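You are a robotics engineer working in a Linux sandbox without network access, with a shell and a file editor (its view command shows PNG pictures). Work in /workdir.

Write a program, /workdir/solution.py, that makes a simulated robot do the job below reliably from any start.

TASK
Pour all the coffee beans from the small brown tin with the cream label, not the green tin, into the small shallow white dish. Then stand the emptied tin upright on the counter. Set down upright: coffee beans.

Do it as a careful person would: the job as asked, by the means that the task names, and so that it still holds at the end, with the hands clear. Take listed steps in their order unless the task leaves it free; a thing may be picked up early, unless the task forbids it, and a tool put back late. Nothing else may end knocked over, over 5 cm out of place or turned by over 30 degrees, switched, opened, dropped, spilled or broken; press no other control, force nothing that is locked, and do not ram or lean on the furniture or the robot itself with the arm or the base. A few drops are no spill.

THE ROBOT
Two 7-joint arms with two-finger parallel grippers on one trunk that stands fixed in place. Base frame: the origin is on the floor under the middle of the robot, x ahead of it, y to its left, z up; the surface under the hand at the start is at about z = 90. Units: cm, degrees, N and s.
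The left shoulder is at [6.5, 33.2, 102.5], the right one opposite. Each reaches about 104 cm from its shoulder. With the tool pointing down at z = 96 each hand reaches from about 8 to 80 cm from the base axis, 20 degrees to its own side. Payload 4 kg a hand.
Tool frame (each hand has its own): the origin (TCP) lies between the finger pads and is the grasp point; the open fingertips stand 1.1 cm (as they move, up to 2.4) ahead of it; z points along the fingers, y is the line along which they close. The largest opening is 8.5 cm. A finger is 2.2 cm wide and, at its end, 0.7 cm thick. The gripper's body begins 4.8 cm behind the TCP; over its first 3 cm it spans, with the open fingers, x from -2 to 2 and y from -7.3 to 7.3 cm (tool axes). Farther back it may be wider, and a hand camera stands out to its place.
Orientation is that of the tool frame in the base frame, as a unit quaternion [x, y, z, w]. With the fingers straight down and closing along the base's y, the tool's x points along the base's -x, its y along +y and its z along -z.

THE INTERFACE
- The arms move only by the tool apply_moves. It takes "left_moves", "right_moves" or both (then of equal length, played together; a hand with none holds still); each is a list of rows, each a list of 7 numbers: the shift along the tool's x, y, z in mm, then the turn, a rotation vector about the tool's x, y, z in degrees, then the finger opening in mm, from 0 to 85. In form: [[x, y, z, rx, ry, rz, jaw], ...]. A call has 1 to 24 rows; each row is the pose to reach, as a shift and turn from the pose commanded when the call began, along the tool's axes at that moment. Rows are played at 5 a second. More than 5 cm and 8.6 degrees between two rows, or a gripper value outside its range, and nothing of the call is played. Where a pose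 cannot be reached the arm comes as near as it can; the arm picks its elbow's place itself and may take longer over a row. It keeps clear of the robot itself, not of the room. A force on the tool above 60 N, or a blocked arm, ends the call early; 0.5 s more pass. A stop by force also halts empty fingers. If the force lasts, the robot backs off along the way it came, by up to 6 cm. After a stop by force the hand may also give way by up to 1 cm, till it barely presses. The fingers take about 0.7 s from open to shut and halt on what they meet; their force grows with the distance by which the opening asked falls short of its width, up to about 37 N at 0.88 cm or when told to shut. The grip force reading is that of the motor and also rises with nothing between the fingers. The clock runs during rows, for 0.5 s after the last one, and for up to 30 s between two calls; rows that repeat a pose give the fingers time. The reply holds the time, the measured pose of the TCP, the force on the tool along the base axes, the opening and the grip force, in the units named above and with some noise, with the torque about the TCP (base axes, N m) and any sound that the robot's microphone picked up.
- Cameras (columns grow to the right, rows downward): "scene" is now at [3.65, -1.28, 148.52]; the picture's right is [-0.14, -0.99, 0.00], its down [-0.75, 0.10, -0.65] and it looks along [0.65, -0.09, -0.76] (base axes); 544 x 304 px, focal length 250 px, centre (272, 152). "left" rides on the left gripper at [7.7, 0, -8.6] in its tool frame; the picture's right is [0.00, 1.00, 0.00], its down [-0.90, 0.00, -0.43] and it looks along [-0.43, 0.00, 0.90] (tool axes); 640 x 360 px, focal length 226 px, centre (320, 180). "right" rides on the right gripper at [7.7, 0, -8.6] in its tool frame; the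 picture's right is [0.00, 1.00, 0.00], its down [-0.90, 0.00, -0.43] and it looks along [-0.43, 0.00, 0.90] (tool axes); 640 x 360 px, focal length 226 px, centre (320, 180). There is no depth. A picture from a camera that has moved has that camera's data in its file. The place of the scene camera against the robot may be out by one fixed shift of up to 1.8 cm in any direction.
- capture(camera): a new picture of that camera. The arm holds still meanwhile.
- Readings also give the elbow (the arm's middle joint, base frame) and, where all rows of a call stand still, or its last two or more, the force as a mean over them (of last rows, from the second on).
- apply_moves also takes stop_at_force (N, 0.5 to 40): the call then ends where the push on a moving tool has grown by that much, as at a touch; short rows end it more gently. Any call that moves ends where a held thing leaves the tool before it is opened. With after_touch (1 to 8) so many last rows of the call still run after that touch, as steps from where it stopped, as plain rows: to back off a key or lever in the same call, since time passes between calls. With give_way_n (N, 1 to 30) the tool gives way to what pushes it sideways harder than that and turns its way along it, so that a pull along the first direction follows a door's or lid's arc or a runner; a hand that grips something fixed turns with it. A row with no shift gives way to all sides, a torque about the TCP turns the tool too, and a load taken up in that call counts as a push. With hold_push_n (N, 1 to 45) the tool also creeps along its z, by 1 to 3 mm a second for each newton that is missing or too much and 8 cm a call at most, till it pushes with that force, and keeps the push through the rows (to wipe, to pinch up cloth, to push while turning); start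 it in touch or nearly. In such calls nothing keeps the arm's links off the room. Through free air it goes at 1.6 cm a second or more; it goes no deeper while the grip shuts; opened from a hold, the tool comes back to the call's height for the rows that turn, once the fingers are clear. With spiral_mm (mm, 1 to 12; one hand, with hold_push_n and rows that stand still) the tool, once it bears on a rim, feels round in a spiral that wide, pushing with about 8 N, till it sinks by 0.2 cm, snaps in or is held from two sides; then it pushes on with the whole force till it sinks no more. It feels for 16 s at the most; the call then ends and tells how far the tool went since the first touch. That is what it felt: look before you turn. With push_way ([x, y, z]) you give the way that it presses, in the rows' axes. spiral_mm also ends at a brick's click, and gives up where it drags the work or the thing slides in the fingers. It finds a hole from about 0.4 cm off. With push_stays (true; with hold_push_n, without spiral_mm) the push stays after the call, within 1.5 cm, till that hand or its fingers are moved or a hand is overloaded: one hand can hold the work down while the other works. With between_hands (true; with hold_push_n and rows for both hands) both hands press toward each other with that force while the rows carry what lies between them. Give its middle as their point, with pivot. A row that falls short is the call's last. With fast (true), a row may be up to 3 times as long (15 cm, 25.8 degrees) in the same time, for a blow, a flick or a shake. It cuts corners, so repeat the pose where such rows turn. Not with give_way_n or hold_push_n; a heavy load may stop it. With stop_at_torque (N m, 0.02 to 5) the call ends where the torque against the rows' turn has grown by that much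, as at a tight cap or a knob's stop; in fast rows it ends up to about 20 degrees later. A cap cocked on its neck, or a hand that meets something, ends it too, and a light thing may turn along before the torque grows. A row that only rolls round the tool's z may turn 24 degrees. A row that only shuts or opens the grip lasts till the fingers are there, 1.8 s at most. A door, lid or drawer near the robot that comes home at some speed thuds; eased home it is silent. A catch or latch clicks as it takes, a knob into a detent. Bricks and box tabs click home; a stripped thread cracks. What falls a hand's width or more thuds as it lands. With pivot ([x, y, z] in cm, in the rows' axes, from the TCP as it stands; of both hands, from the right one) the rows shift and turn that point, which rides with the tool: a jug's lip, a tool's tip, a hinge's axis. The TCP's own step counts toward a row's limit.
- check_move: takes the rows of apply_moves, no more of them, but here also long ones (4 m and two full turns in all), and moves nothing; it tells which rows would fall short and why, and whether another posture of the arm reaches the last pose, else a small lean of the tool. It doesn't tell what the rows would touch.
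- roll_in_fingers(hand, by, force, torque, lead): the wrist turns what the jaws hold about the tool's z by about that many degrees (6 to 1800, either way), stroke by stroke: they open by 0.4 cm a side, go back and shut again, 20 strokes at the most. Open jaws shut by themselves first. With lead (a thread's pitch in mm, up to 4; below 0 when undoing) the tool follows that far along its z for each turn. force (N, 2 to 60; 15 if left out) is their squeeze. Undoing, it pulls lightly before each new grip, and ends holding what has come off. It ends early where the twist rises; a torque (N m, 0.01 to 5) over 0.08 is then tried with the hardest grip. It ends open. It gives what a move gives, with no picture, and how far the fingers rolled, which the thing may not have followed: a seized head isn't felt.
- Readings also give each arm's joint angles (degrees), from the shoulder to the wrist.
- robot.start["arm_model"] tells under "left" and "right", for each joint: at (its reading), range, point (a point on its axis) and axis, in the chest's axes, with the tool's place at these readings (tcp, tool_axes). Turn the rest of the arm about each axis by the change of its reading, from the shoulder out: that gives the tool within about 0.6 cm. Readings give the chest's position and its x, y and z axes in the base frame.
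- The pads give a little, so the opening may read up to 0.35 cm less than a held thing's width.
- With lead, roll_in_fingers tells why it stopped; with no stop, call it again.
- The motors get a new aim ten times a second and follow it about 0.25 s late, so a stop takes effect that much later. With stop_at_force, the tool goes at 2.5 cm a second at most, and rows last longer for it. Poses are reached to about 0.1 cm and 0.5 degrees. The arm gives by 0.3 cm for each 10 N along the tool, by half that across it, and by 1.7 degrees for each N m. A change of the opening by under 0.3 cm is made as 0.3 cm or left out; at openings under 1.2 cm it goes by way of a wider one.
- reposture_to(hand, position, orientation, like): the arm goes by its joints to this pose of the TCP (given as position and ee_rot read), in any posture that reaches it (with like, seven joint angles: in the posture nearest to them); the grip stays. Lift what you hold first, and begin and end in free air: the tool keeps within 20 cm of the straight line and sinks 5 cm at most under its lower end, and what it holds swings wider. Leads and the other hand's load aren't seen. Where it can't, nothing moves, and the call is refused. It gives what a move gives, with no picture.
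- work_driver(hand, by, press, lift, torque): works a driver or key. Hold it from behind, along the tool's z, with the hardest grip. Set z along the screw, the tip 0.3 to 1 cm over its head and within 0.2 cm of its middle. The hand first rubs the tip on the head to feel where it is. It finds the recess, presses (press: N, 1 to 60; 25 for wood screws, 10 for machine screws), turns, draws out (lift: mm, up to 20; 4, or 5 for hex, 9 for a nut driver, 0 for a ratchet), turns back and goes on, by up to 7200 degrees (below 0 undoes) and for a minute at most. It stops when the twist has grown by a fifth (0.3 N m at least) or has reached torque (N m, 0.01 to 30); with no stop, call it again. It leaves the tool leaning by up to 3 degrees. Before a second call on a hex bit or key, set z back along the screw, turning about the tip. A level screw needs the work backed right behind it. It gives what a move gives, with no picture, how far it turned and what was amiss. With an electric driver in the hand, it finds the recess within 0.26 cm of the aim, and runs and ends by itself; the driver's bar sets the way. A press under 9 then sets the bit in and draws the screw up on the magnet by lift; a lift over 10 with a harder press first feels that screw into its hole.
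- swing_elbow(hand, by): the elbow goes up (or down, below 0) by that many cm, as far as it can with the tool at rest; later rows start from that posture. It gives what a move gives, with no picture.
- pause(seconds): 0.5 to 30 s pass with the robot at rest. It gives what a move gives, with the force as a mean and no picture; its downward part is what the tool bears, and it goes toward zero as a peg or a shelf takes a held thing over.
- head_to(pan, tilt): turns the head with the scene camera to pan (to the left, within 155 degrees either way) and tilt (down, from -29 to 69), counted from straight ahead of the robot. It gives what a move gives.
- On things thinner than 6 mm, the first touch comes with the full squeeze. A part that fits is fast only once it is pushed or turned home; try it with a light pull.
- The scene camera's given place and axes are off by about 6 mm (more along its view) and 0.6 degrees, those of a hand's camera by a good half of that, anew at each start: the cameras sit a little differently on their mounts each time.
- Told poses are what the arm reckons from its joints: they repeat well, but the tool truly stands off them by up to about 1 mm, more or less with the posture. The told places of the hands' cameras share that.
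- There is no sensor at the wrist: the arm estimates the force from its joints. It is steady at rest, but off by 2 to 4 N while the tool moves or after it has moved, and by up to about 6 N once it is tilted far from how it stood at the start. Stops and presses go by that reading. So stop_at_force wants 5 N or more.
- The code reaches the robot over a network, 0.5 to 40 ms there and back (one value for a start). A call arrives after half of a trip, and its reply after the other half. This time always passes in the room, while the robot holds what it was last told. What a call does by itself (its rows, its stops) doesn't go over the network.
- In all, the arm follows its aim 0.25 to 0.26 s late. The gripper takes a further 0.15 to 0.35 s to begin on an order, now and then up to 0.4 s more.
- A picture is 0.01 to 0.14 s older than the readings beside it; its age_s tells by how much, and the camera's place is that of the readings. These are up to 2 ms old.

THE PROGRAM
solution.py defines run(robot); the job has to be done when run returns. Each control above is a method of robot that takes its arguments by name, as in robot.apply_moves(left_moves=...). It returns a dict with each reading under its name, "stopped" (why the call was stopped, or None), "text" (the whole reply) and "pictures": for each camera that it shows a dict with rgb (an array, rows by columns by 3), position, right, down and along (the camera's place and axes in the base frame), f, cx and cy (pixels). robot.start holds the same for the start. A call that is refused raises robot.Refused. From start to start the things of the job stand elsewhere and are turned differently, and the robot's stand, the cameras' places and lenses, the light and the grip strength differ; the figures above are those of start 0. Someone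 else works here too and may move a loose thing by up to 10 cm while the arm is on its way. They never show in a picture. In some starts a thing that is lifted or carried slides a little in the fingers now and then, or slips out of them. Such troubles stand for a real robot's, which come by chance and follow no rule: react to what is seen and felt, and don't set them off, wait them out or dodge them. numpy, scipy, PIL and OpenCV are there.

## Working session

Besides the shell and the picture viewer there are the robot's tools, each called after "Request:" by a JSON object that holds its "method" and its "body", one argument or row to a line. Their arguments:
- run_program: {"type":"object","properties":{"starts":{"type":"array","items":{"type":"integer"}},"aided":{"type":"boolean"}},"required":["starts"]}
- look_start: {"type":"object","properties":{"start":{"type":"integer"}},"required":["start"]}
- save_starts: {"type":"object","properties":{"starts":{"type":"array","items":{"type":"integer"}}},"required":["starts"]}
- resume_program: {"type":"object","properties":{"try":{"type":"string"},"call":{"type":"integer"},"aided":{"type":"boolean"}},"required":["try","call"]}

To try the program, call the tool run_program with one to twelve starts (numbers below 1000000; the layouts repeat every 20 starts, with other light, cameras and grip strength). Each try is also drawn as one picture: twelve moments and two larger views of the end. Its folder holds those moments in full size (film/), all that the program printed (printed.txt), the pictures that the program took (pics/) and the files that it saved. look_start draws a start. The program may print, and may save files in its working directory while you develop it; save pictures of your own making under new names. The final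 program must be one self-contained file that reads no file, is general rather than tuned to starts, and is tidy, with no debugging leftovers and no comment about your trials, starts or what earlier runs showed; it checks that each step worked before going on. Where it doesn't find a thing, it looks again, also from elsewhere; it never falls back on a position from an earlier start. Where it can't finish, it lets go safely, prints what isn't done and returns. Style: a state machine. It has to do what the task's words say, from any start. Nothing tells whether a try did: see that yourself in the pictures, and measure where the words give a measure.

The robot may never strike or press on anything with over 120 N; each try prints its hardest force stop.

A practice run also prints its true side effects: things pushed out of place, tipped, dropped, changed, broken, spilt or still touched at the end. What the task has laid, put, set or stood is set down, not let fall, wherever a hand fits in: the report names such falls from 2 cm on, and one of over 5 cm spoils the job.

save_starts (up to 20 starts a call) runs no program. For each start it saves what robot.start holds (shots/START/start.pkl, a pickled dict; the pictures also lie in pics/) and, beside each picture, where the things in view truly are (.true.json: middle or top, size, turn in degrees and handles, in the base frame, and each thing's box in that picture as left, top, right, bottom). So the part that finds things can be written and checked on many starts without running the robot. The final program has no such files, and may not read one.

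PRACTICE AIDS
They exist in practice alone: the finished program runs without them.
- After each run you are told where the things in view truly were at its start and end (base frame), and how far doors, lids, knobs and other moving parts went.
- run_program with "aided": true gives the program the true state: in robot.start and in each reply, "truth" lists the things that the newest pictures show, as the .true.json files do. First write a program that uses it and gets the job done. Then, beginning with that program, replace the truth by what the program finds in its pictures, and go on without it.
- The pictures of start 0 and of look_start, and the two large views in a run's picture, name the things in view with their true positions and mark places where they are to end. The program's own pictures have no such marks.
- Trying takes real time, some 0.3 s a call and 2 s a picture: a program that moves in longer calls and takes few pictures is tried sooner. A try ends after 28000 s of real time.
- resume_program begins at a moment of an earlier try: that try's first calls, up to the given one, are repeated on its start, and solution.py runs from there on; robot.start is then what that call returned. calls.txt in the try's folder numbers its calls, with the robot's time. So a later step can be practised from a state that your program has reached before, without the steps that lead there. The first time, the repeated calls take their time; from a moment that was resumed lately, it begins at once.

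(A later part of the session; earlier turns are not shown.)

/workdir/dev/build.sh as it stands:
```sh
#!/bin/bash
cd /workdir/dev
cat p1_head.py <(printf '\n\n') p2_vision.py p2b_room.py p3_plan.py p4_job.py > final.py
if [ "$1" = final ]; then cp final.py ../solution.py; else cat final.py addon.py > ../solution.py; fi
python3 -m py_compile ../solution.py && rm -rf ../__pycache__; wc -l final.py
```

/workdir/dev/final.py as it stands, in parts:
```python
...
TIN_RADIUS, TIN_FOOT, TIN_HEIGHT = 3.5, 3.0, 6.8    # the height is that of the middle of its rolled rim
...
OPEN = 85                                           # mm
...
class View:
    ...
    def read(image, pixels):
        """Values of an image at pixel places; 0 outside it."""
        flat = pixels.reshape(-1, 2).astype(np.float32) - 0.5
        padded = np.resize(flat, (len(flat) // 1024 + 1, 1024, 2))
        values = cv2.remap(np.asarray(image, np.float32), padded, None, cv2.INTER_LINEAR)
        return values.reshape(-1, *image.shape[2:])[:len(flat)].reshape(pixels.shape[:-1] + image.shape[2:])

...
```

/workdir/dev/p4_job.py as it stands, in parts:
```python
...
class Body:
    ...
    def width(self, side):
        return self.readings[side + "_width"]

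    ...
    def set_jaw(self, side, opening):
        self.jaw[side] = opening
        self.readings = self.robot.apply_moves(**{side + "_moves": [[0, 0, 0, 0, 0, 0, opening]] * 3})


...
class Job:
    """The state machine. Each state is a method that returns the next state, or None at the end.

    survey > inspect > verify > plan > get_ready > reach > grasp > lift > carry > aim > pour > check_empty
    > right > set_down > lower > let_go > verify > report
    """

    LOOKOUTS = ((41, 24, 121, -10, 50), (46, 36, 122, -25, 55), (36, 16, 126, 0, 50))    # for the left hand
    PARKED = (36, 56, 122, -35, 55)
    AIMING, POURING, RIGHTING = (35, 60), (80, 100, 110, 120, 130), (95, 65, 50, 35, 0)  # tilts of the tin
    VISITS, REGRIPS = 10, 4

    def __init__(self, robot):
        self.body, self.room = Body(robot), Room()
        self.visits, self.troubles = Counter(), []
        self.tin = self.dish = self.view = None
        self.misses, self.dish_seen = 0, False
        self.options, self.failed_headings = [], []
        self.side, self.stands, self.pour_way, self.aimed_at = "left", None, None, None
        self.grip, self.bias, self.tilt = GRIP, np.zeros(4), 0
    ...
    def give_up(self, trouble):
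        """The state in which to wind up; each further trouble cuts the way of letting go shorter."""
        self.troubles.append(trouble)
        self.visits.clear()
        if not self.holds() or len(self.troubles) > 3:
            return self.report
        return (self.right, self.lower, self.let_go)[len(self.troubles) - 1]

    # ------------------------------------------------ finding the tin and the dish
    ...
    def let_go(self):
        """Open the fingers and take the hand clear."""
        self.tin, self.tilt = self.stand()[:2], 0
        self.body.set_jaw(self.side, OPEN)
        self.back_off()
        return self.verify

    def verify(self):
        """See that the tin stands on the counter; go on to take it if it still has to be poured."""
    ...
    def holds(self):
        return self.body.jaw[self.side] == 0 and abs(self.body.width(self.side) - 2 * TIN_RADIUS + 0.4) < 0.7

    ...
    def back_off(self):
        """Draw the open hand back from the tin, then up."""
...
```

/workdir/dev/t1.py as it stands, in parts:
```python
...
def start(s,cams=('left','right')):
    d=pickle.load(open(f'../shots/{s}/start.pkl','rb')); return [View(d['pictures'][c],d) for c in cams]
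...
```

```bash
cd /workdir/dev; python3 - <<'E'
s=open('p4_job.py').read()
s=s.replace('''        if not self.holds() or len(self.troubles) > 3:
            return self.report
        return (self.right, self.lower, self.let_go)[len(self.troubles) - 1]
''','''        if self.body.jaw[self.side] == OPEN or len(self.troubles) > 3:
            return self.report
        return (self.right, self.lower, self.let_go)[len(self.troubles) - 1] if self.holds() else self.let_go
''')
s=s.replace('''        self.body.set_jaw(self.side, OPEN)
        self.back_off()
''','''        self.body.set_jaw(self.side, OPEN)
        if self.body.width(self.side) < 2 * TIN_RADIUS + 0.6:
            return self.let_go
        self.back_off()
''')
s=s.replace('''    > right > set_down > lower > let_go > verify > report
    """''','''    > right > set_down > lower > let_go > verify > report

    A tin that has slid in the fingers is set down and taken again; a thing that has moved is found again.
    """''')
s=s.replace('''    AIMING, POURING, RIGHTING = (35, 60), (80, 100, 110, 120, 130), (95, 65, 50, 35, 0)  # tilts of the tin
    VISITS, REGRIPS = 10, 4
''','''    AIMING = (35, 60)                               # the tilts of the tin at which the hand stops to look
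    POURING = (80, 100, 110, 120, 130)
    RIGHTING = (95, 65, 50, 35, 0)
    VISITS, REGRIPS = 10, 4                         # how often a state is entered, and the tin retaken, at most
''')
open('p4_job.py','w').write(s)
E
./build.sh final; python3 -m pyflakes final.py 2>&1 | head; python3 -m pycodestyle --max-line-length=120 final.py 2>&1 | head; awk 'length>120' final.py; python3 - <<'E'
import re,ast
s=open('/workdir/solution.py').read()
print('triple blanks at',[s[:m.start()].count('\n') for m in re.finditer(r'\n\n\n\n',s)])
t=ast.parse(s)
names=[n.name for n in ast.walk(t) if isinstance(n,(ast.FunctionDef,ast.ClassDef))]
names+=[x.id for n in ast.walk(t) if isinstance(n,ast.Assign) for tg in n.targets for x in ast.walk(tg) if isinstance(x,ast.Name) and x.id.isupper()]
names+=[x.attr for n in ast.walk(t) if isinstance(n,ast.Assign) for tg in n.targets for x in ast.walk(tg) if isinstance(x,ast.Attribute)]
print('used once:',[n for n in set(names) if len(re.findall(r'\b'+n+r'\b',s))<2])
print([l for l in s.split('\n') if re.search(r'truth|open\(|pickle|start ?\d|debug|trial',l)])
E
grep -n "#" /workdir/solution.py | cut -c1-150
```

```text
997 final.py
python3.13: No module named pyflakes
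python3.13: No module named pycodestyle
triple blanks at [98]
used once: []
[]
15:TIN_RADIUS, TIN_FOOT, TIN_HEIGHT = 3.5, 3.0, 6.8    # the height is that of the middle of its rolled rim
16:TIN_ROLL = 0.2                                      # half the thickness of that rim
22:WRIST_DOWN, WRIST_UP = 1, -1                        # the two postures in which the wrist reaches a pose
23:TRUNK = 13.0                                        # how far forward the trunk and shoulders stand
24:OPEN = 85                                           # mm
26:GRIP = np.array([2.7, 0.0, -0.7, 22.0])             # the intended grip, as held_rings takes it
27:STAND_OFF, HOVER = 8.0, 11.0                        # the hand comes from this far behind, and above that
28:CARRY = 3.5                                         # the tin's height over the counter while it is carried
29:POUR_GAP = 0.6                                      # left between the hand or tin and the dish
30:LIP_PATH = np.array([                               # tilt; the lip's offset from the dish's middle; its height
34:SURE = 0.75                                         # the score from which a thing counts as found
35:LIKELY = 0.5                                        # the same, for a thing that is where it was expected
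38:# ---------------------------------------------------------------- geometry
104:# ---------------------------------------------------------------- seeing
351:# ---------------------------------------------------------------- planning
454:    SKEWS = (-85, -75, -68, 68, 75, 85)             # between the hand's heading and the way that the tin tips
536:# ---------------------------------------------------------------- moving
607:# ---------------------------------------------------------------- the job
618:    LOOKOUTS = ((41, 24, 121, -10, 50), (46, 36, 122, -25, 55), (36, 16, 126, 0, 50))    # for the left hand
620:    AIMING = (35, 60)                               # the tilts of the tin at which the hand stops to look
623:    VISITS, REGRIPS = 10, 4                         # how often a state is entered, and the tin retaken, at most
657:    # ------------------------------------------------ finding the tin and the dish
692:    # ------------------------------------------------ taking the tin
736:    # ------------------------------------------------ carrying and pouring
815:    # ------------------------------------------------ standing the tin on the counter
875:    # ------------------------------------------------ what the states ask and share
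943:        if self.tilt < 90:                          # beyond that the camera is too low to tell the dish's rim
```

```bash
cd /workdir/dev && cat build.sh && sed -n 85,110p ../solution.py | cat -A | cut -c1-110 && tail -5 p1_head.py | cat -A | cut -c1-100 && head -5 p2_vision.py | cat -A | cut -c1-100
```

```text
#!/bin/bash
cd /workdir/dev
cat p1_head.py <(printf '\n\n') p2_vision.py p2b_room.py p3_plan.py p4_job.py > final.py
if [ "$1" = final ]; then cp final.py ../solution.py; else cat final.py addon.py > ../solution.py; fi
python3 -m py_compile ../solution.py && rm -rf ../__pycache__; wc -l final.py
    return np.array(finger + [(x, -y, z, r) for x, y, z, r in finger] + middle)$
$
$
def tool_pose(reply, side):$
    return (np.array(reply[side + "_position"], float),$
            Rotation.from_quat(reply[side + "_ee_rot"]).as_matrix())$
$
$
def robot_balls(reply, side):$
    """Balls (x, y, z, radius) in the base frame that cover a hand and its forearm."""$
    position, rotation = tool_pose(reply, side)$
    balls = hand_balls(reply[side + "_width"])$
    balls[:, :3] = position + balls[:, :3] @ rotation.T$
    forearm = np.linspace(position - 31 * rotation[:, 2], reply[side + "_elbow"], 8)$
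    return np.vstack([balls, np.column_stack([forearm, np.full(8, 5.5)])])$
$
$
$
$
# ---------------------------------------------------------------- seeing$
$
class View:$
    """A picture with its camera. Colours are log ratios to the counter's, which is measured if it isn't given
$
    def __init__(self, picture, readings, wood=None):$
        self.position = np.array(picture["position"], float)$
    balls[:, :3] = position + balls[:, :3] @ rotation.T$
    forearm = np.linspace(position - 31 * rotation[:, 2], reply[side + "_elbow"], 8)$
    return np.vstack([balls, np.column_stack([forearm, np.full(8, 5.5)])])$
$
$
# ---------------------------------------------------------------- seeing$
$
class View:$
    """A picture with its camera. Colours are log ratios to the counter's, which is measured if it i
$
```

```bash
cd /workdir && sed -n 1,520p solution.py
```

```text
"""Pour the coffee beans from the brown tin into the white dish, then stand the tin on the counter.

The job is a state machine (class Job). Lengths are in cm and angles in degrees, in the base frame.
A pose is a pair (position, rotation matrix); a path is the same with a leading axis of steps.
"""
from collections import Counter

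import cv2
import numpy as np
from scipy import ndimage
from scipy.spatial.transform import Rotation

UP = np.array([0.0, 0.0, 1.0])
COUNTER = 90.0
TIN_RADIUS, TIN_FOOT, TIN_HEIGHT = 3.5, 3.0, 6.8    # the height is that of the middle of its rolled rim
TIN_ROLL = 0.2                                      # half the thickness of that rim
DISH_RADIUS, DISH_HEIGHT = 5.9, 2.3

SIDES = {"left": 1, "right": -1}
SHOULDER = np.array([6.0, 33.0, 102.5])
UPPER_ARM, FOREARM, HAND = 42.1, 31.4, 31.0
WRIST_DOWN, WRIST_UP = 1, -1                        # the two postures in which the wrist reaches a pose
TRUNK = 13.0                                        # how far forward the trunk and shoulders stand
OPEN = 85                                           # mm

GRIP = np.array([2.7, 0.0, -0.7, 22.0])             # the intended grip, as held_rings takes it
STAND_OFF, HOVER = 8.0, 11.0                        # the hand comes from this far behind, and above that
CARRY = 3.5                                         # the tin's height over the counter while it is carried
POUR_GAP = 0.6                                      # left between the hand or tin and the dish
LIP_PATH = np.array([                               # tilt; the lip's offset from the dish's middle; its height
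    (0, -8.0, CARRY + TIN_HEIGHT), (30, -5.0, 10.0), (60, -2.6, 7.2), (75, -2.2, 5.0),
    (90, -2.1, 3.6), (105, -2.0, 3.8), (115, -1.9, 4.4), (130, -1.7, 5.8)])

SURE = 0.75                                         # the score from which a thing counts as found
LIKELY = 0.5                                        # the same, for a thing that is where it was expected


# ---------------------------------------------------------------- geometry

def turn(axis, degrees):
    """Rotation matrix about a unit axis; a stack of them for an array of angles."""
    return Rotation.from_rotvec(np.multiply.outer(degrees, np.asarray(axis, float)), degrees=True).as_matrix()


def level(heading):
    """Horizontal unit vector."""
    return np.array([np.cos(np.radians(heading)), np.sin(np.radians(heading)), 0.0])


def tool_frame(heading, dip):
    """Fingers along the heading and dipped below it, closing sideways, with the camera on top."""
    cos, sin = np.cos(np.radians(dip)), np.sin(np.radians(dip))
    x, z = level(heading) * sin + UP * cos, level(heading) * cos - UP * sin
    return np.column_stack([x, np.cross(z, x), z])


def ring(radius, height=0.0, count=36):
    """Points of a level circle round the z axis."""
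    angle = np.arange(count) * 2 * np.pi / count
    return np.column_stack([radius * np.cos(angle), radius * np.sin(angle), np.full(count, height)])


def above(xy, height):
    """The point at this height over a place on the counter."""
    return np.array([xy[0], xy[1], COUNTER + height])


def grid(*axes):
    """All combinations of the values on these axes, one in each row."""
    return np.stack(np.meshgrid(*axes, indexing="ij"), -1).reshape(-1, len(axes))


def span(reach, step):
    """Values from -reach to reach."""
    return np.arange(-reach, reach + step / 2, step)


def hand_balls(opening):
    """Balls (x, y, z, radius) in the tool frame that cover fingers, body, wrist and cameras."""
    half = opening / 2
    finger = [(0, half + 0.3, 0.4, 1.0), (0, half + 0.4, -1.2, 1.1), (0, half + 1.1, -3.3, 1.6),
              (0, 5.6, -5.8, 1.8), (0, 5.0, -8.2, 1.8), (0, 3.2, -5.2, 1.9), (5.2, 3.0, -15.2, 2.1)]
    middle = [(0, 0, z, 3.9) for z in (-8.6, -13, -18, -23)]
    middle += [(0, 0, -27.5, 4.8), (0, 0, -31, 5.4), (7.8, 0, -9.8, 2.0)]
    return np.array(finger + [(x, -y, z, r) for x, y, z, r in finger] + middle)


def tool_pose(reply, side):
    return (np.array(reply[side + "_position"], float),
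            Rotation.from_quat(reply[side + "_ee_rot"]).as_matrix())


def robot_balls(reply, side):
    """Balls (x, y, z, radius) in the base frame that cover a hand and its forearm."""
    position, rotation = tool_pose(reply, side)
    balls = hand_balls(reply[side + "_width"])
    balls[:, :3] = position + balls[:, :3] @ rotation.T
    forearm = np.linspace(position - 31 * rotation[:, 2], reply[side + "_elbow"], 8)
    return np.vstack([balls, np.column_stack([forearm, np.full(8, 5.5)])])




# ---------------------------------------------------------------- seeing

class View:
    """A picture with its camera. Colours are log ratios to the counter's, which is measured if it isn't given."""

    def __init__(self, picture, readings, wood=None):
        self.position = np.array(picture["position"], float)
        self.axes = np.column_stack([picture["right"], picture["down"], picture["along"]])
        self.focal, self.middle = picture["f"], np.array([picture["cx"], picture["cy"]])
        self.rgb = np.asarray(picture["rgb"], np.float32)[..., :3]
        self.open = self._unhidden(readings)
        log = np.log(cv2.GaussianBlur(self.rgb, (0, 0), 1.0) + 6)
        colour = np.dstack([log.mean(2), log[..., 0] - log[..., 1], log[..., 2] - log[..., 1]])
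        if wood is None:
            strip = grid(np.arange(42.0, 70), np.arange(-45.0, 60), [COUNTER])
            known = self.sample(colour, strip)[self.sample(self.open, strip) > 0.99]
            wood = np.median(known if len(known) > 50 else colour.reshape(-1, 3), 0)
        self.wood, self.colour = wood, colour - wood
        self.light, self.red, self.blue = np.moveaxis(self.colour, 2, 0)

    def project(self, points):
        """Pixel places of points; far outside the picture for those behind the camera."""
        local = (points - self.position) @ self.axes
        depth = local[..., 2:]
        return np.where(depth > 0.5, self.middle + self.focal * local[..., :2] / np.maximum(depth, 0.5), -1e4)

    def sample(self, image, points):
        return self.read(image, self.project(points))

    @staticmethod
    def read(image, pixels):
        """Values of an image at pixel places; 0 outside it."""
        flat = pixels.reshape(-1, 2).astype(np.float32) - 0.5
        padded = np.resize(flat, (len(flat) // 1024 + 1, 1024, 2))
        values = cv2.remap(np.asarray(image, np.float32), padded, None, cv2.INTER_LINEAR)
        return values.reshape(-1, *image.shape[2:])[:len(flat)].reshape(pixels.shape[:-1] + image.shape[2:])

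    def _unhidden(self, readings):
        """1 where the robot's own hands and forearms don't cover the picture."""
        rows, columns = self.rgb.shape[:2]
        pixels = grid(np.arange(rows), np.arange(columns))[:, ::-1]
        rays = np.column_stack([(pixels - self.middle) / self.focal, np.ones(len(pixels))]) @ self.axes.T
        rays /= np.linalg.norm(rays, axis=1, keepdims=True)
        free = np.ones(len(rays), bool)
        for ball in np.vstack([robot_balls(readings, side) for side in SIDES]):
            offset, radius = ball[:3] - self.position, ball[3] + 0.3
            if np.linalg.norm(offset) > radius + 1:
                free &= rays @ offset < np.sqrt(offset @ offset - radius ** 2)
        return free.reshape(rows, columns).astype(np.float32)

    def within(self, points):
        """Mask of the part of the picture that these points span."""
        hull = cv2.convexHull(self.project(points).round().astype(np.int32))
        return cv2.fillConvexPoly(np.zeros_like(self.open), hull, 1) > 0

    def mean(self, image, points):
        """The mean of an image over each set of points, as far as they are in view."""
        pixels = self.project(points)
        return self.read(image * self.open, pixels).sum(-1) / np.maximum(self.read(self.open, pixels).sum(-1), 1)

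    def bare(self):
        """Mask of the bare counter: smooth wood, and the shade and sheen that run on from it without an edge."""
        wood = (abs(self.red) < 0.06) & (abs(self.blue) < 0.08) & (self.light > -0.9)
        shade = (abs(self.red) < 0.13) & (abs(self.blue + 0.03) < 0.13) & (self.light > -1.5) & (self.light < -0.2)
        sheen = (self.blue > 0) & (abs(self.red + 0.7 * self.blue) < 0.06) & (self.light > -0.5)
        fitting = (wood | shade | sheen) & (self.open > 0)
        slopes = sum(cv2.Sobel(self.colour, cv2.CV_32F, u, 1 - u, scale=1 / 8) ** 2 for u in (0, 1))
        smooth = np.sqrt(slopes @ np.array([1.0, 4.0, 4.0])) < np.where(shade, 0.065, 0.045)
        labels, count = ndimage.label(ndimage.binary_opening(fitting & smooth, iterations=2))
        wooden = np.bincount(labels[wood], minlength=count + 1)
        wooden[0] = 0
        return ndimage.binary_dilation(wooden[labels] > 1500, iterations=3, mask=fitting)

    def step(self, image, inner, outer, full, clear):
        """How surely (-1 to 1) the image rises by `full` from the inner to the outer points, where it is clear."""
        inner, outer = self.project(inner), self.project(outer)
        seen = self.read(clear, inner) * self.read(clear, outer)
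        rise = np.clip((self.read(image, outer) - self.read(image, inner)) / full, -1, 1)
        return (rise * seen).sum(-1) / np.maximum(seen.sum(-1), 0.55 * seen.shape[-1])

    def outward(self, rings):
        """At each point of these rings, the unit vector that leads out of the ring as it is seen from here."""
        out = np.cross(self.position - rings, np.roll(rings, 1, -2) - np.roll(rings, -1, -2))
        return out / np.linalg.norm(out, axis=-1, keepdims=True)

    def rolled_rim(self, rings, width, full, clear):
        """How well rings lie on the tin's rim: brighter than its mouth, and browner than what is behind."""
        out = self.outward(rings)
        edges = ((-4 * self.red, TIN_ROLL), (self.light, -TIN_ROLL))
        return np.mean([self.step(image, rings + (at - width) * out, rings + (at + width) * out, full, clear)
                        for image, at in edges], 0)


def climb(score, start, steps):
    """Local search, by ever smaller steps, for the values with the best score."""
    best, moves = np.array(start, float), grid(*[[0, -1, 1]] * len(start)) @ steps
    halved = 0
    for _ in range(40):
        move = np.argmax(score(best + moves))
        best = best + moves[move]
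        if move == 0:
            moves, halved = moves / 2, halved + 1
        if halved == 4:
            break
    return best, float(score(best[None])[0])


def places(near):
    """Places on the counter at which to look for a thing: round a known one, else everywhere."""
    if near is None:
        return grid(np.arange(32, 86, 0.7), np.arange(-65, 75, 0.7))
    return near + grid(span(14, 0.5), span(14, 0.5))


def circles(xy, radius, height):
    return np.column_stack([xy, np.full(len(xy), COUNTER)])[:, None] + ring(radius, height)


def find_tin(view, near=None):
    """Place and score of the standing tin: a round dark mouth in a brown rim."""
    dark = (view.light < -1.0) & (view.red > -0.22)
    brown = (view.red > 0.12) & (view.light < -0.4) & (view.blue > -0.55)
    green = view.red < -0.25
    spots = places(near)

    def share(mask, *radii):
        return np.mean([view.sample(mask, circles(spots, r, TIN_HEIGHT)).mean(1) for r in radii], 0)

    def rim(xy, width=0.2):
        return view.rolled_rim(circles(xy, TIN_RADIUS - TIN_ROLL, TIN_HEIGHT), width, 1.5, view.open)

    rise = view.step(view.light, circles(spots, 2.4, TIN_HEIGHT), circles(spots, 4.1, TIN_HEIGHT), 0.9, view.open)
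    scores = rise * share(dark | brown, 0.8, 2.0) * np.minimum(share(brown, 2.6, 3.2) / 0.3, 1) - share(green, 2.6)
    return climb(rim, spots[np.argmax(scores + rim(spots, 0.4))], 0.3 * np.eye(2))[0], float(scores.max())


def find_dish(view, front, near=None):
    """Place and score of the dish: a round white rim against the wood, beyond the counter's front edge."""
    wood = 4 * (view.red - view.blue) - view.light / 2
    white = (abs(view.red + 0.1) < 0.07) & (abs(view.blue - 0.11) < 0.1) & (view.light > -0.9)

    def rim(xy, width, full):
        return view.step(wood, circles(xy, DISH_RADIUS - width, DISH_HEIGHT),
                         circles(xy, DISH_RADIUS + width, DISH_HEIGHT), full, view.open)

    spots = places(near)
    wall = view.mean(white, circles(spots, DISH_RADIUS - 0.8, DISH_HEIGHT))
    scores = rim(spots, 0.7, 0.5) * np.minimum(wall / 0.5, 1) * (spots[:, 0] > front + 2)
    best = np.argmax(scores + (0 if near is None else 0.15 * (np.linalg.norm(spots - near, axis=1) < 2)))
    place, sharp = climb(lambda xy: rim(xy, 0.3, 0.8), spots[best], 0.3 * np.eye(2))
    return place, min(float(scores[best]), sharp + 0.25)


def held_rings(pose, grips, radius, depth=0.0):
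    """A circle round the axis of the held tin, `depth` below its rim, for each grip.

    A grip is the middle of the rim in the tool frame, and the tool's dip at which the tin is upright.
    """
    cos, sin = np.cos(np.radians(grips[:, 3:])), np.sin(np.radians(grips[:, 3:]))
    ahead, right, up = ring(radius, -depth, 60).T
    local = grips[:, None, :3] + np.stack([ahead * sin + up * cos, 0 * cos - right, ahead * cos - up * sin], -1)
    return pose[0] + local @ pose[1].T


def grip_scores(view, pose, grips, blur=1.0):
    """How well each grip fits the held tin's rim and the near edge of its foot in the picture."""
    whole = np.ones_like(view.open)
    rim = view.rolled_rim(held_rings(pose, grips, TIN_RADIUS - TIN_ROLL), 0.1 * blur, 1.0 / blur, whole)
    feet = held_rings(pose, grips, TIN_FOOT, TIN_HEIGHT)
    arcs = np.arange(20, 41).reshape(3, 7)
    feet, out = feet[:, arcs], 0.15 * blur * view.outward(feet)[:, arcs]
    return rim + 0.15 * abs(view.step(view.light, feet - out, feet + out, 0.5, whole)).mean(1)


def find_grip(view, pose, last, may_turn=True):
    """The grip on the held tin that fits best near the last one, and its score."""
    ray = last[:3] - (view.position - pose[0]) @ pose[1]
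    ray /= np.linalg.norm(ray)
    ways = np.array([[*ray, 0], [ray[2], 0, -ray[0], 0], [0, 1, 0, 0], [0, 0, 0, may_turn]])

    def score(grips, blur=1.0):
        return grip_scores(view, pose, grips, blur) - 0.003 * abs(grips[:, 3] - last[3])

    tries = last + grid(span(2.8, 0.35), span(2.4, 0.2), span(0.4, 0.2), span(21 * may_turn, 7)) @ ways
    starts = np.vstack([last, tries[np.argsort(score(tries, 1.7))[-5:]]])
    steps = np.diag([0.3, 0.1, 0.1, 3]) @ ways
    return max((climb(score, grip, steps) for grip in starts), key=lambda found: found[1])


def beans_in_tin(view, pose, grip):
    """Whether the floor of the held tin shows bean-sized spots that stand out from the picture's grain."""
    mouth, floor = (view.within(held_rings(pose, grip[None], *circle)[0]) for circle in ((2.5, 0), (2.9, 5)))
    grey = np.sqrt(view.rgb.mean(2) + 4)

    def spots(size, percentile):
        blurred = cv2.GaussianBlur(grey, (0, 0), size) * size ** 3
        uu, vv, uv = (cv2.Sobel(blurred, cv2.CV_32F, *order)[mouth & floor] for order in ((2, 0), (0, 2), (1, 1)))
        return np.percentile(abs(abs(uu + vv) / 2 - np.hypot((uu - vv) / 2, uv)), percentile)

    return (mouth & floor).any() and spots(2.0, 75) > 6.5 * spots(0.8, 50)


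def beans_in_dish(view, dish):
    """Whether a dark heap lies on the floor of the dish."""
    floor = np.vstack([above(dish, 1.0) + ring(radius) for radius in (1, 2, 3, 4)])
    return view.mean(view.open, floor) > 0.5 and view.mean(view.light < -1.0, floor) > 0.12


class Room:
    """A map of how high things stand on the counter: each view carves away what lies before bare counter."""

    CELL, CORNER, SHAPE = 0.5, np.array([25.0, -85.0]), (160, 340)
    LEVELS = np.array([0, 1, DISH_HEIGHT, 3.5, 5, 6.5, 8, 10, 13, 17, 22, 36])

    def __init__(self):
        self.cells = self.CORNER + self.CELL * grid(*map(np.arange, self.SHAPE)).reshape(*self.SHAPE, 2)
        self.seen = np.full(self.SHAPE, self.LEVELS[-1])
        self.front, self.height, self.distances = self.CORNER[0], None, None

    def add(self, view):
        bare = view.bare()
        for height in self.LEVELS[:-1]:
            points = np.dstack([self.cells, np.full(self.SHAPE, COUNTER + height)])
            self.seen[(view.sample(bare, points) > 0.5) & (self.seen > height)] = height

    def settle(self, tin, dish):
        """Work out the obstacles: the dish by its shape, all that was seen beside it, but not the tin."""
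        def within(place, radius):
            return np.linalg.norm(self.cells - place, axis=2) < radius

        height = np.where(within(tin, TIN_RADIUS + 1.7) | within(dish, DISH_RADIUS + 2.5), 0, self.seen)
        depth, across = self.cells[:, 0, 0], abs(self.cells[0, :, 1]) < 45
        rough = ((height[:, across] > 0).mean(1) > 0.6) & (depth < dish[0])
        self.front = depth[rough].max(initial=depth[0])
        height[depth < self.front + 2] = 0
        margin = ndimage.iterate_structure(ndimage.generate_binary_structure(2, 1), 2)
        height = ndimage.grey_dilation(ndimage.grey_opening(height, 3), footprint=margin)
        self.height = np.where(within(dish, DISH_RADIUS), DISH_HEIGHT, height)
        self.distances = np.dstack([ndimage.distance_transform_edt(self.height < top) for top in self.LEVELS[1:]])

    def gaps(self, centres, radii):
        """The gap between each ball and the nearest thing on the counter."""
        cell = np.clip(np.rint((centres[..., :2] - self.CORNER) / self.CELL), 0, np.array(self.SHAPE) - 1)
        aside = self.CELL * self.distances[tuple(np.moveaxis(cell.astype(int), -1, 0))]
        return np.hypot(aside, np.maximum(centres[..., 2:] - COUNTER - self.LEVELS[1:], 0)).min(-1) - radii


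# ---------------------------------------------------------------- planning

def joined(*paths):
    """One path from poses and paths."""
    return (np.vstack([positions for positions, _ in paths]),
            np.concatenate([rotations.reshape(-1, 3, 3) for _, rotations in paths]))


def part(path, steps):
    """One pose of a path, or a stretch of it."""
    return path[0][steps], path[1][steps]


def refined(path, step, angle):
    """The path in steps no longer than these."""
    positions, rotations = path[0], Rotation.from_matrix(path[1])
    shifts, turns = np.diff(positions, axis=0), (rotations[:-1].inv() * rotations[1:]).as_rotvec()
    sizes = np.maximum(np.linalg.norm(shifts, axis=1) / step, np.degrees(np.linalg.norm(turns, axis=1)) / angle)
    counts = np.maximum(np.ceil(sizes), 1).astype(int)
    legs = np.append(0, np.repeat(np.arange(len(counts)), counts))
    shares = np.concatenate([[0], *(np.arange(1, count + 1) / count for count in counts)])[:, None]
    return (positions[legs] + shares * shifts[legs],
            (rotations[legs] * Rotation.from_rotvec(shares * turns[legs])).as_matrix())


def joint_angles(side, wrist, path):
    """The arm's joint angles along a path, with the elbow up and the wrist bent as given."""
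    positions, rotations = joined(path)
    sign = SIDES[side]
    reach = positions - HAND * rotations[:, :, 2] - SHOULDER * [1, sign, 1]
    yaw = np.arctan2(reach[:, 1], reach[:, 0])
    rise = np.arctan2(reach[:, 2], np.hypot(reach[:, 0], reach[:, 1]))
    stretch = ((reach ** 2).sum(1) - UPPER_ARM ** 2 - FOREARM ** 2) / (2 * UPPER_ARM * FOREARM)
    elbow = np.arccos(stretch.clip(-1, 1))
    lean = np.pi / 2 - rise - np.arctan2(FOREARM * np.sin(elbow), UPPER_ARM + FOREARM * np.cos(elbow))
    forearm = Rotation.from_euler("ZY", np.column_stack([yaw, lean + elbow])).as_matrix()
    hand = forearm.transpose(0, 2, 1) @ rotations * [-1, -1, 1]
    twist = np.unwrap(np.arctan2(wrist * hand[:, 1, 2], wrist * hand[:, 0, 2]))
    roll = np.unwrap(np.arctan2(wrist * hand[:, 2, 1], -wrist * hand[:, 2, 0]))
    bend = wrist * np.arccos(np.clip(hand[:, 2, 2], -1, 1))
    return np.degrees(np.column_stack([-sign * yaw, lean, 0 * lean, elbow, sign * twist, bend, sign * roll]))


def holding(grip, rims, frames):
    """The tool's path that takes the middle of the held tin's rim through these points, turned by these frames."""
    rotations = frames @ tool_frame(0, grip[3])
    return rims - rotations @ grip[:3], rotations


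def upright(grip, stands, height):
    """The tool's path with the tin upright, this high over each stand: x, y and the hand's heading."""
    stands = np.atleast_2d(stands)
    rims = np.column_stack([stands[:, :2], np.full(len(stands), COUNTER + height + TIN_HEIGHT)])
    return holding(grip, rims, turn(UP, stands[:, 2]))


def approach(grip, stand):
    """The open hand's way to a standing tin: high above, before it, round it."""
    position, rotation = part(upright(grip, stand, 0), 0)
    before = position - STAND_OFF * rotation[:, 2]
    return joined((before + HOVER * UP, rotation), (before, rotation), (position, rotation))


def tin_balls(grip):
    """Balls (x, y, z, radius) in the tool frame that cover the held tin's rim and foot."""
    here = np.zeros(3), np.eye(3)
    rings = [held_rings(here, grip[None], radius - 0.4, depth)[0, ::5]
             for radius, depth in ((TIN_RADIUS, 0.2), (TIN_FOOT, TIN_HEIGHT - 0.4))]
    return np.column_stack([np.vstack(rings), np.full(24, 0.5)])


def swept(path, balls):
    """The centres of these balls at each step of a path."""
    return path[0][:, None] + balls[:, :3] @ path[1].transpose(0, 2, 1)


def pouring(grip, dish, pour, tilts):
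    """The tool's poses at these tilts of a pour: the hand's heading, and the heading toward which the tin tips."""
    heading, way = pour
    tips = turn(level(way + 90), tilts)
    offsets, heights = (np.interp(tilts, LIP_PATH[:, 0], LIP_PATH[:, column]) for column in (1, 2))
    lips = above(dish, 0) + np.outer(offsets, level(way)) + np.outer(heights, UP)
    positions, rotations = holding(grip, lips - TIN_RADIUS * tips @ level(way), tips @ turn(UP, heading))
    balls = np.vstack([hand_balls(2 * TIN_RADIUS), tin_balls(grip)])
    centres, room = swept((positions, rotations), balls), balls[:, 3] + POUR_GAP
    aside = np.maximum(np.linalg.norm(centres[..., :2] - dish, axis=2) - DISH_RADIUS, 0)
    lowest = np.maximum(room, (aside < room) * (DISH_HEIGHT + np.sqrt(np.maximum(room ** 2 - aside ** 2, 0))))
    return positions + np.outer((COUNTER + lowest - centres[..., 2]).max(1).clip(0), UP), rotations


def pour_stand(dish, pour):
    """Where the tin hangs upright before and after a pour."""
    return np.append(dish + (LIP_PATH[0, 1] - TIN_RADIUS) * level(pour[1])[:2], pour[0])


def ranked(options):
    return sorted(options, key=lambda option: option[0])


class Planner:
    """Chooses one arm's ways by their cost: strained joints, narrow gaps and length."""

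    HEADINGS = span(120, 10)
    SKEWS = (-85, -75, -68, 68, 75, 85)             # between the hand's heading and the way that the tin tips
    LEAST = np.array([-110, -30, 0, 35, -150, -103, -150])
    MOST = np.array([65, 66, 0, 134, 150, -33, 150])

    def __init__(self, room, side):
        self.room, self.side = room, side

    def cost(self, path, grip=None, wanted_gap=2.5):
        """The cost of a path with the tin in this grip, or with the open hand."""
        path = refined(path, 2.5, 12)
        angles = joint_angles(self.side, WRIST_UP, path)
        cost = (((angles - angles.clip(self.LEAST, self.MOST)) / 8) ** 2).sum(1).max()
        balls = hand_balls(OPEN / 10) if grip is None else np.vstack([hand_balls(2 * TIN_RADIUS), tin_balls(grip)])
        centres = swept(path, balls)
        gaps = np.minimum(self.room.gaps(centres, balls[:, 3]), centres[..., 0] - balls[:, 3] - TRUNK)
        tightness = np.maximum(wanted_gap - gaps.min(1), 0) ** 2
        cost += tightness.max() + tightness.mean()
        if grip is not None:
            cost += max(self.room.front + 3 - path[0][:, 0].min(), 0) ** 2 / 2
        return cost

    def grasps(self, tin, failed):
        """(cost, stand) for each heading from which to take the tin, the best first; failed headings cost more."""
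        def cost(stand):
            return self.cost(approach(GRIP, stand)) + 4 * sum(abs(stand[2] - heading) < 15 for heading in failed)

        return ranked((cost(stand), stand) for stand in grid([tin[0]], [tin[1]], self.HEADINGS))

    def pours(self, grip, dish):
        """(cost, pour) for each way to pour; the lower the tin is as the beans run, the better."""
        def cost(pour):
            path = pouring(grip, dish, pour, LIP_PATH[:, 0])
            running = path[0][LIP_PATH[:, 0] >= 90, 2].mean() - COUNTER
            return self.cost(path, grip, 0.6) + self.cost(part(path, slice(0, 2)), grip) / 4 + running - 8

        pours = [(heading, heading + skew) for heading in self.HEADINGS for skew in self.SKEWS]
        return [(cost(pour), pour) for pour in pours]

    def route(self, grip, start, end):
        """(cost, stands) of the way on which to carry the tin, low over the counter, from one stand to another."""
        def by(via):
            first, second = np.linalg.norm(via - start[:2]), np.linalg.norm(end[:2] - via)
            stands = np.array([start, [*via, start[2] + (end[2] - start[2]) * first / (first + second + 0.1)], end])
            length = 0.03 * (first + second) + 0.005 * abs(end[2] - start[2])
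            return self.cost(upright(grip, stands, CARRY), grip) + length, stands

        return ranked(map(by, (start[:2] + end[:2]) / 2 + grid(span(15, 5), span(15, 7.5))))[0]

    def deliveries(self, grip, start, dish, pours):
        """(cost, stands, pour) for the best few ways to carry the tin from this stand and pour."""
        def roughly(option):
            end = pour_stand(dish, option[1])
            return option[0] + 0.01 * abs(end[2] - start[2]) + 0.05 * np.linalg.norm(end[:2] - start[:2])

        options = []
        for cost, pour in sorted(pours, key=roughly)[:5]:
            more, stands = self.route(grip, start, pour_stand(dish, pour))
            options.append((cost + more, stands, pour))
        return ranked(options)

    def jobs(self, tin, dish, failed):
        """(cost, side, stands, pour) for the best few ways to do the whole job."""
        pours = self.pours(GRIP, dish)
        across = 0.03 * max(-SIDES[self.side] * (tin[1] + dish[1]), 0)
        return [(across + cost + more, self.side, stands, pour) for cost, start in self.grasps(tin, failed)[:4]
                for more, stands, pour in self.deliveries(GRIP, start, dish, pours)[:2]]
```

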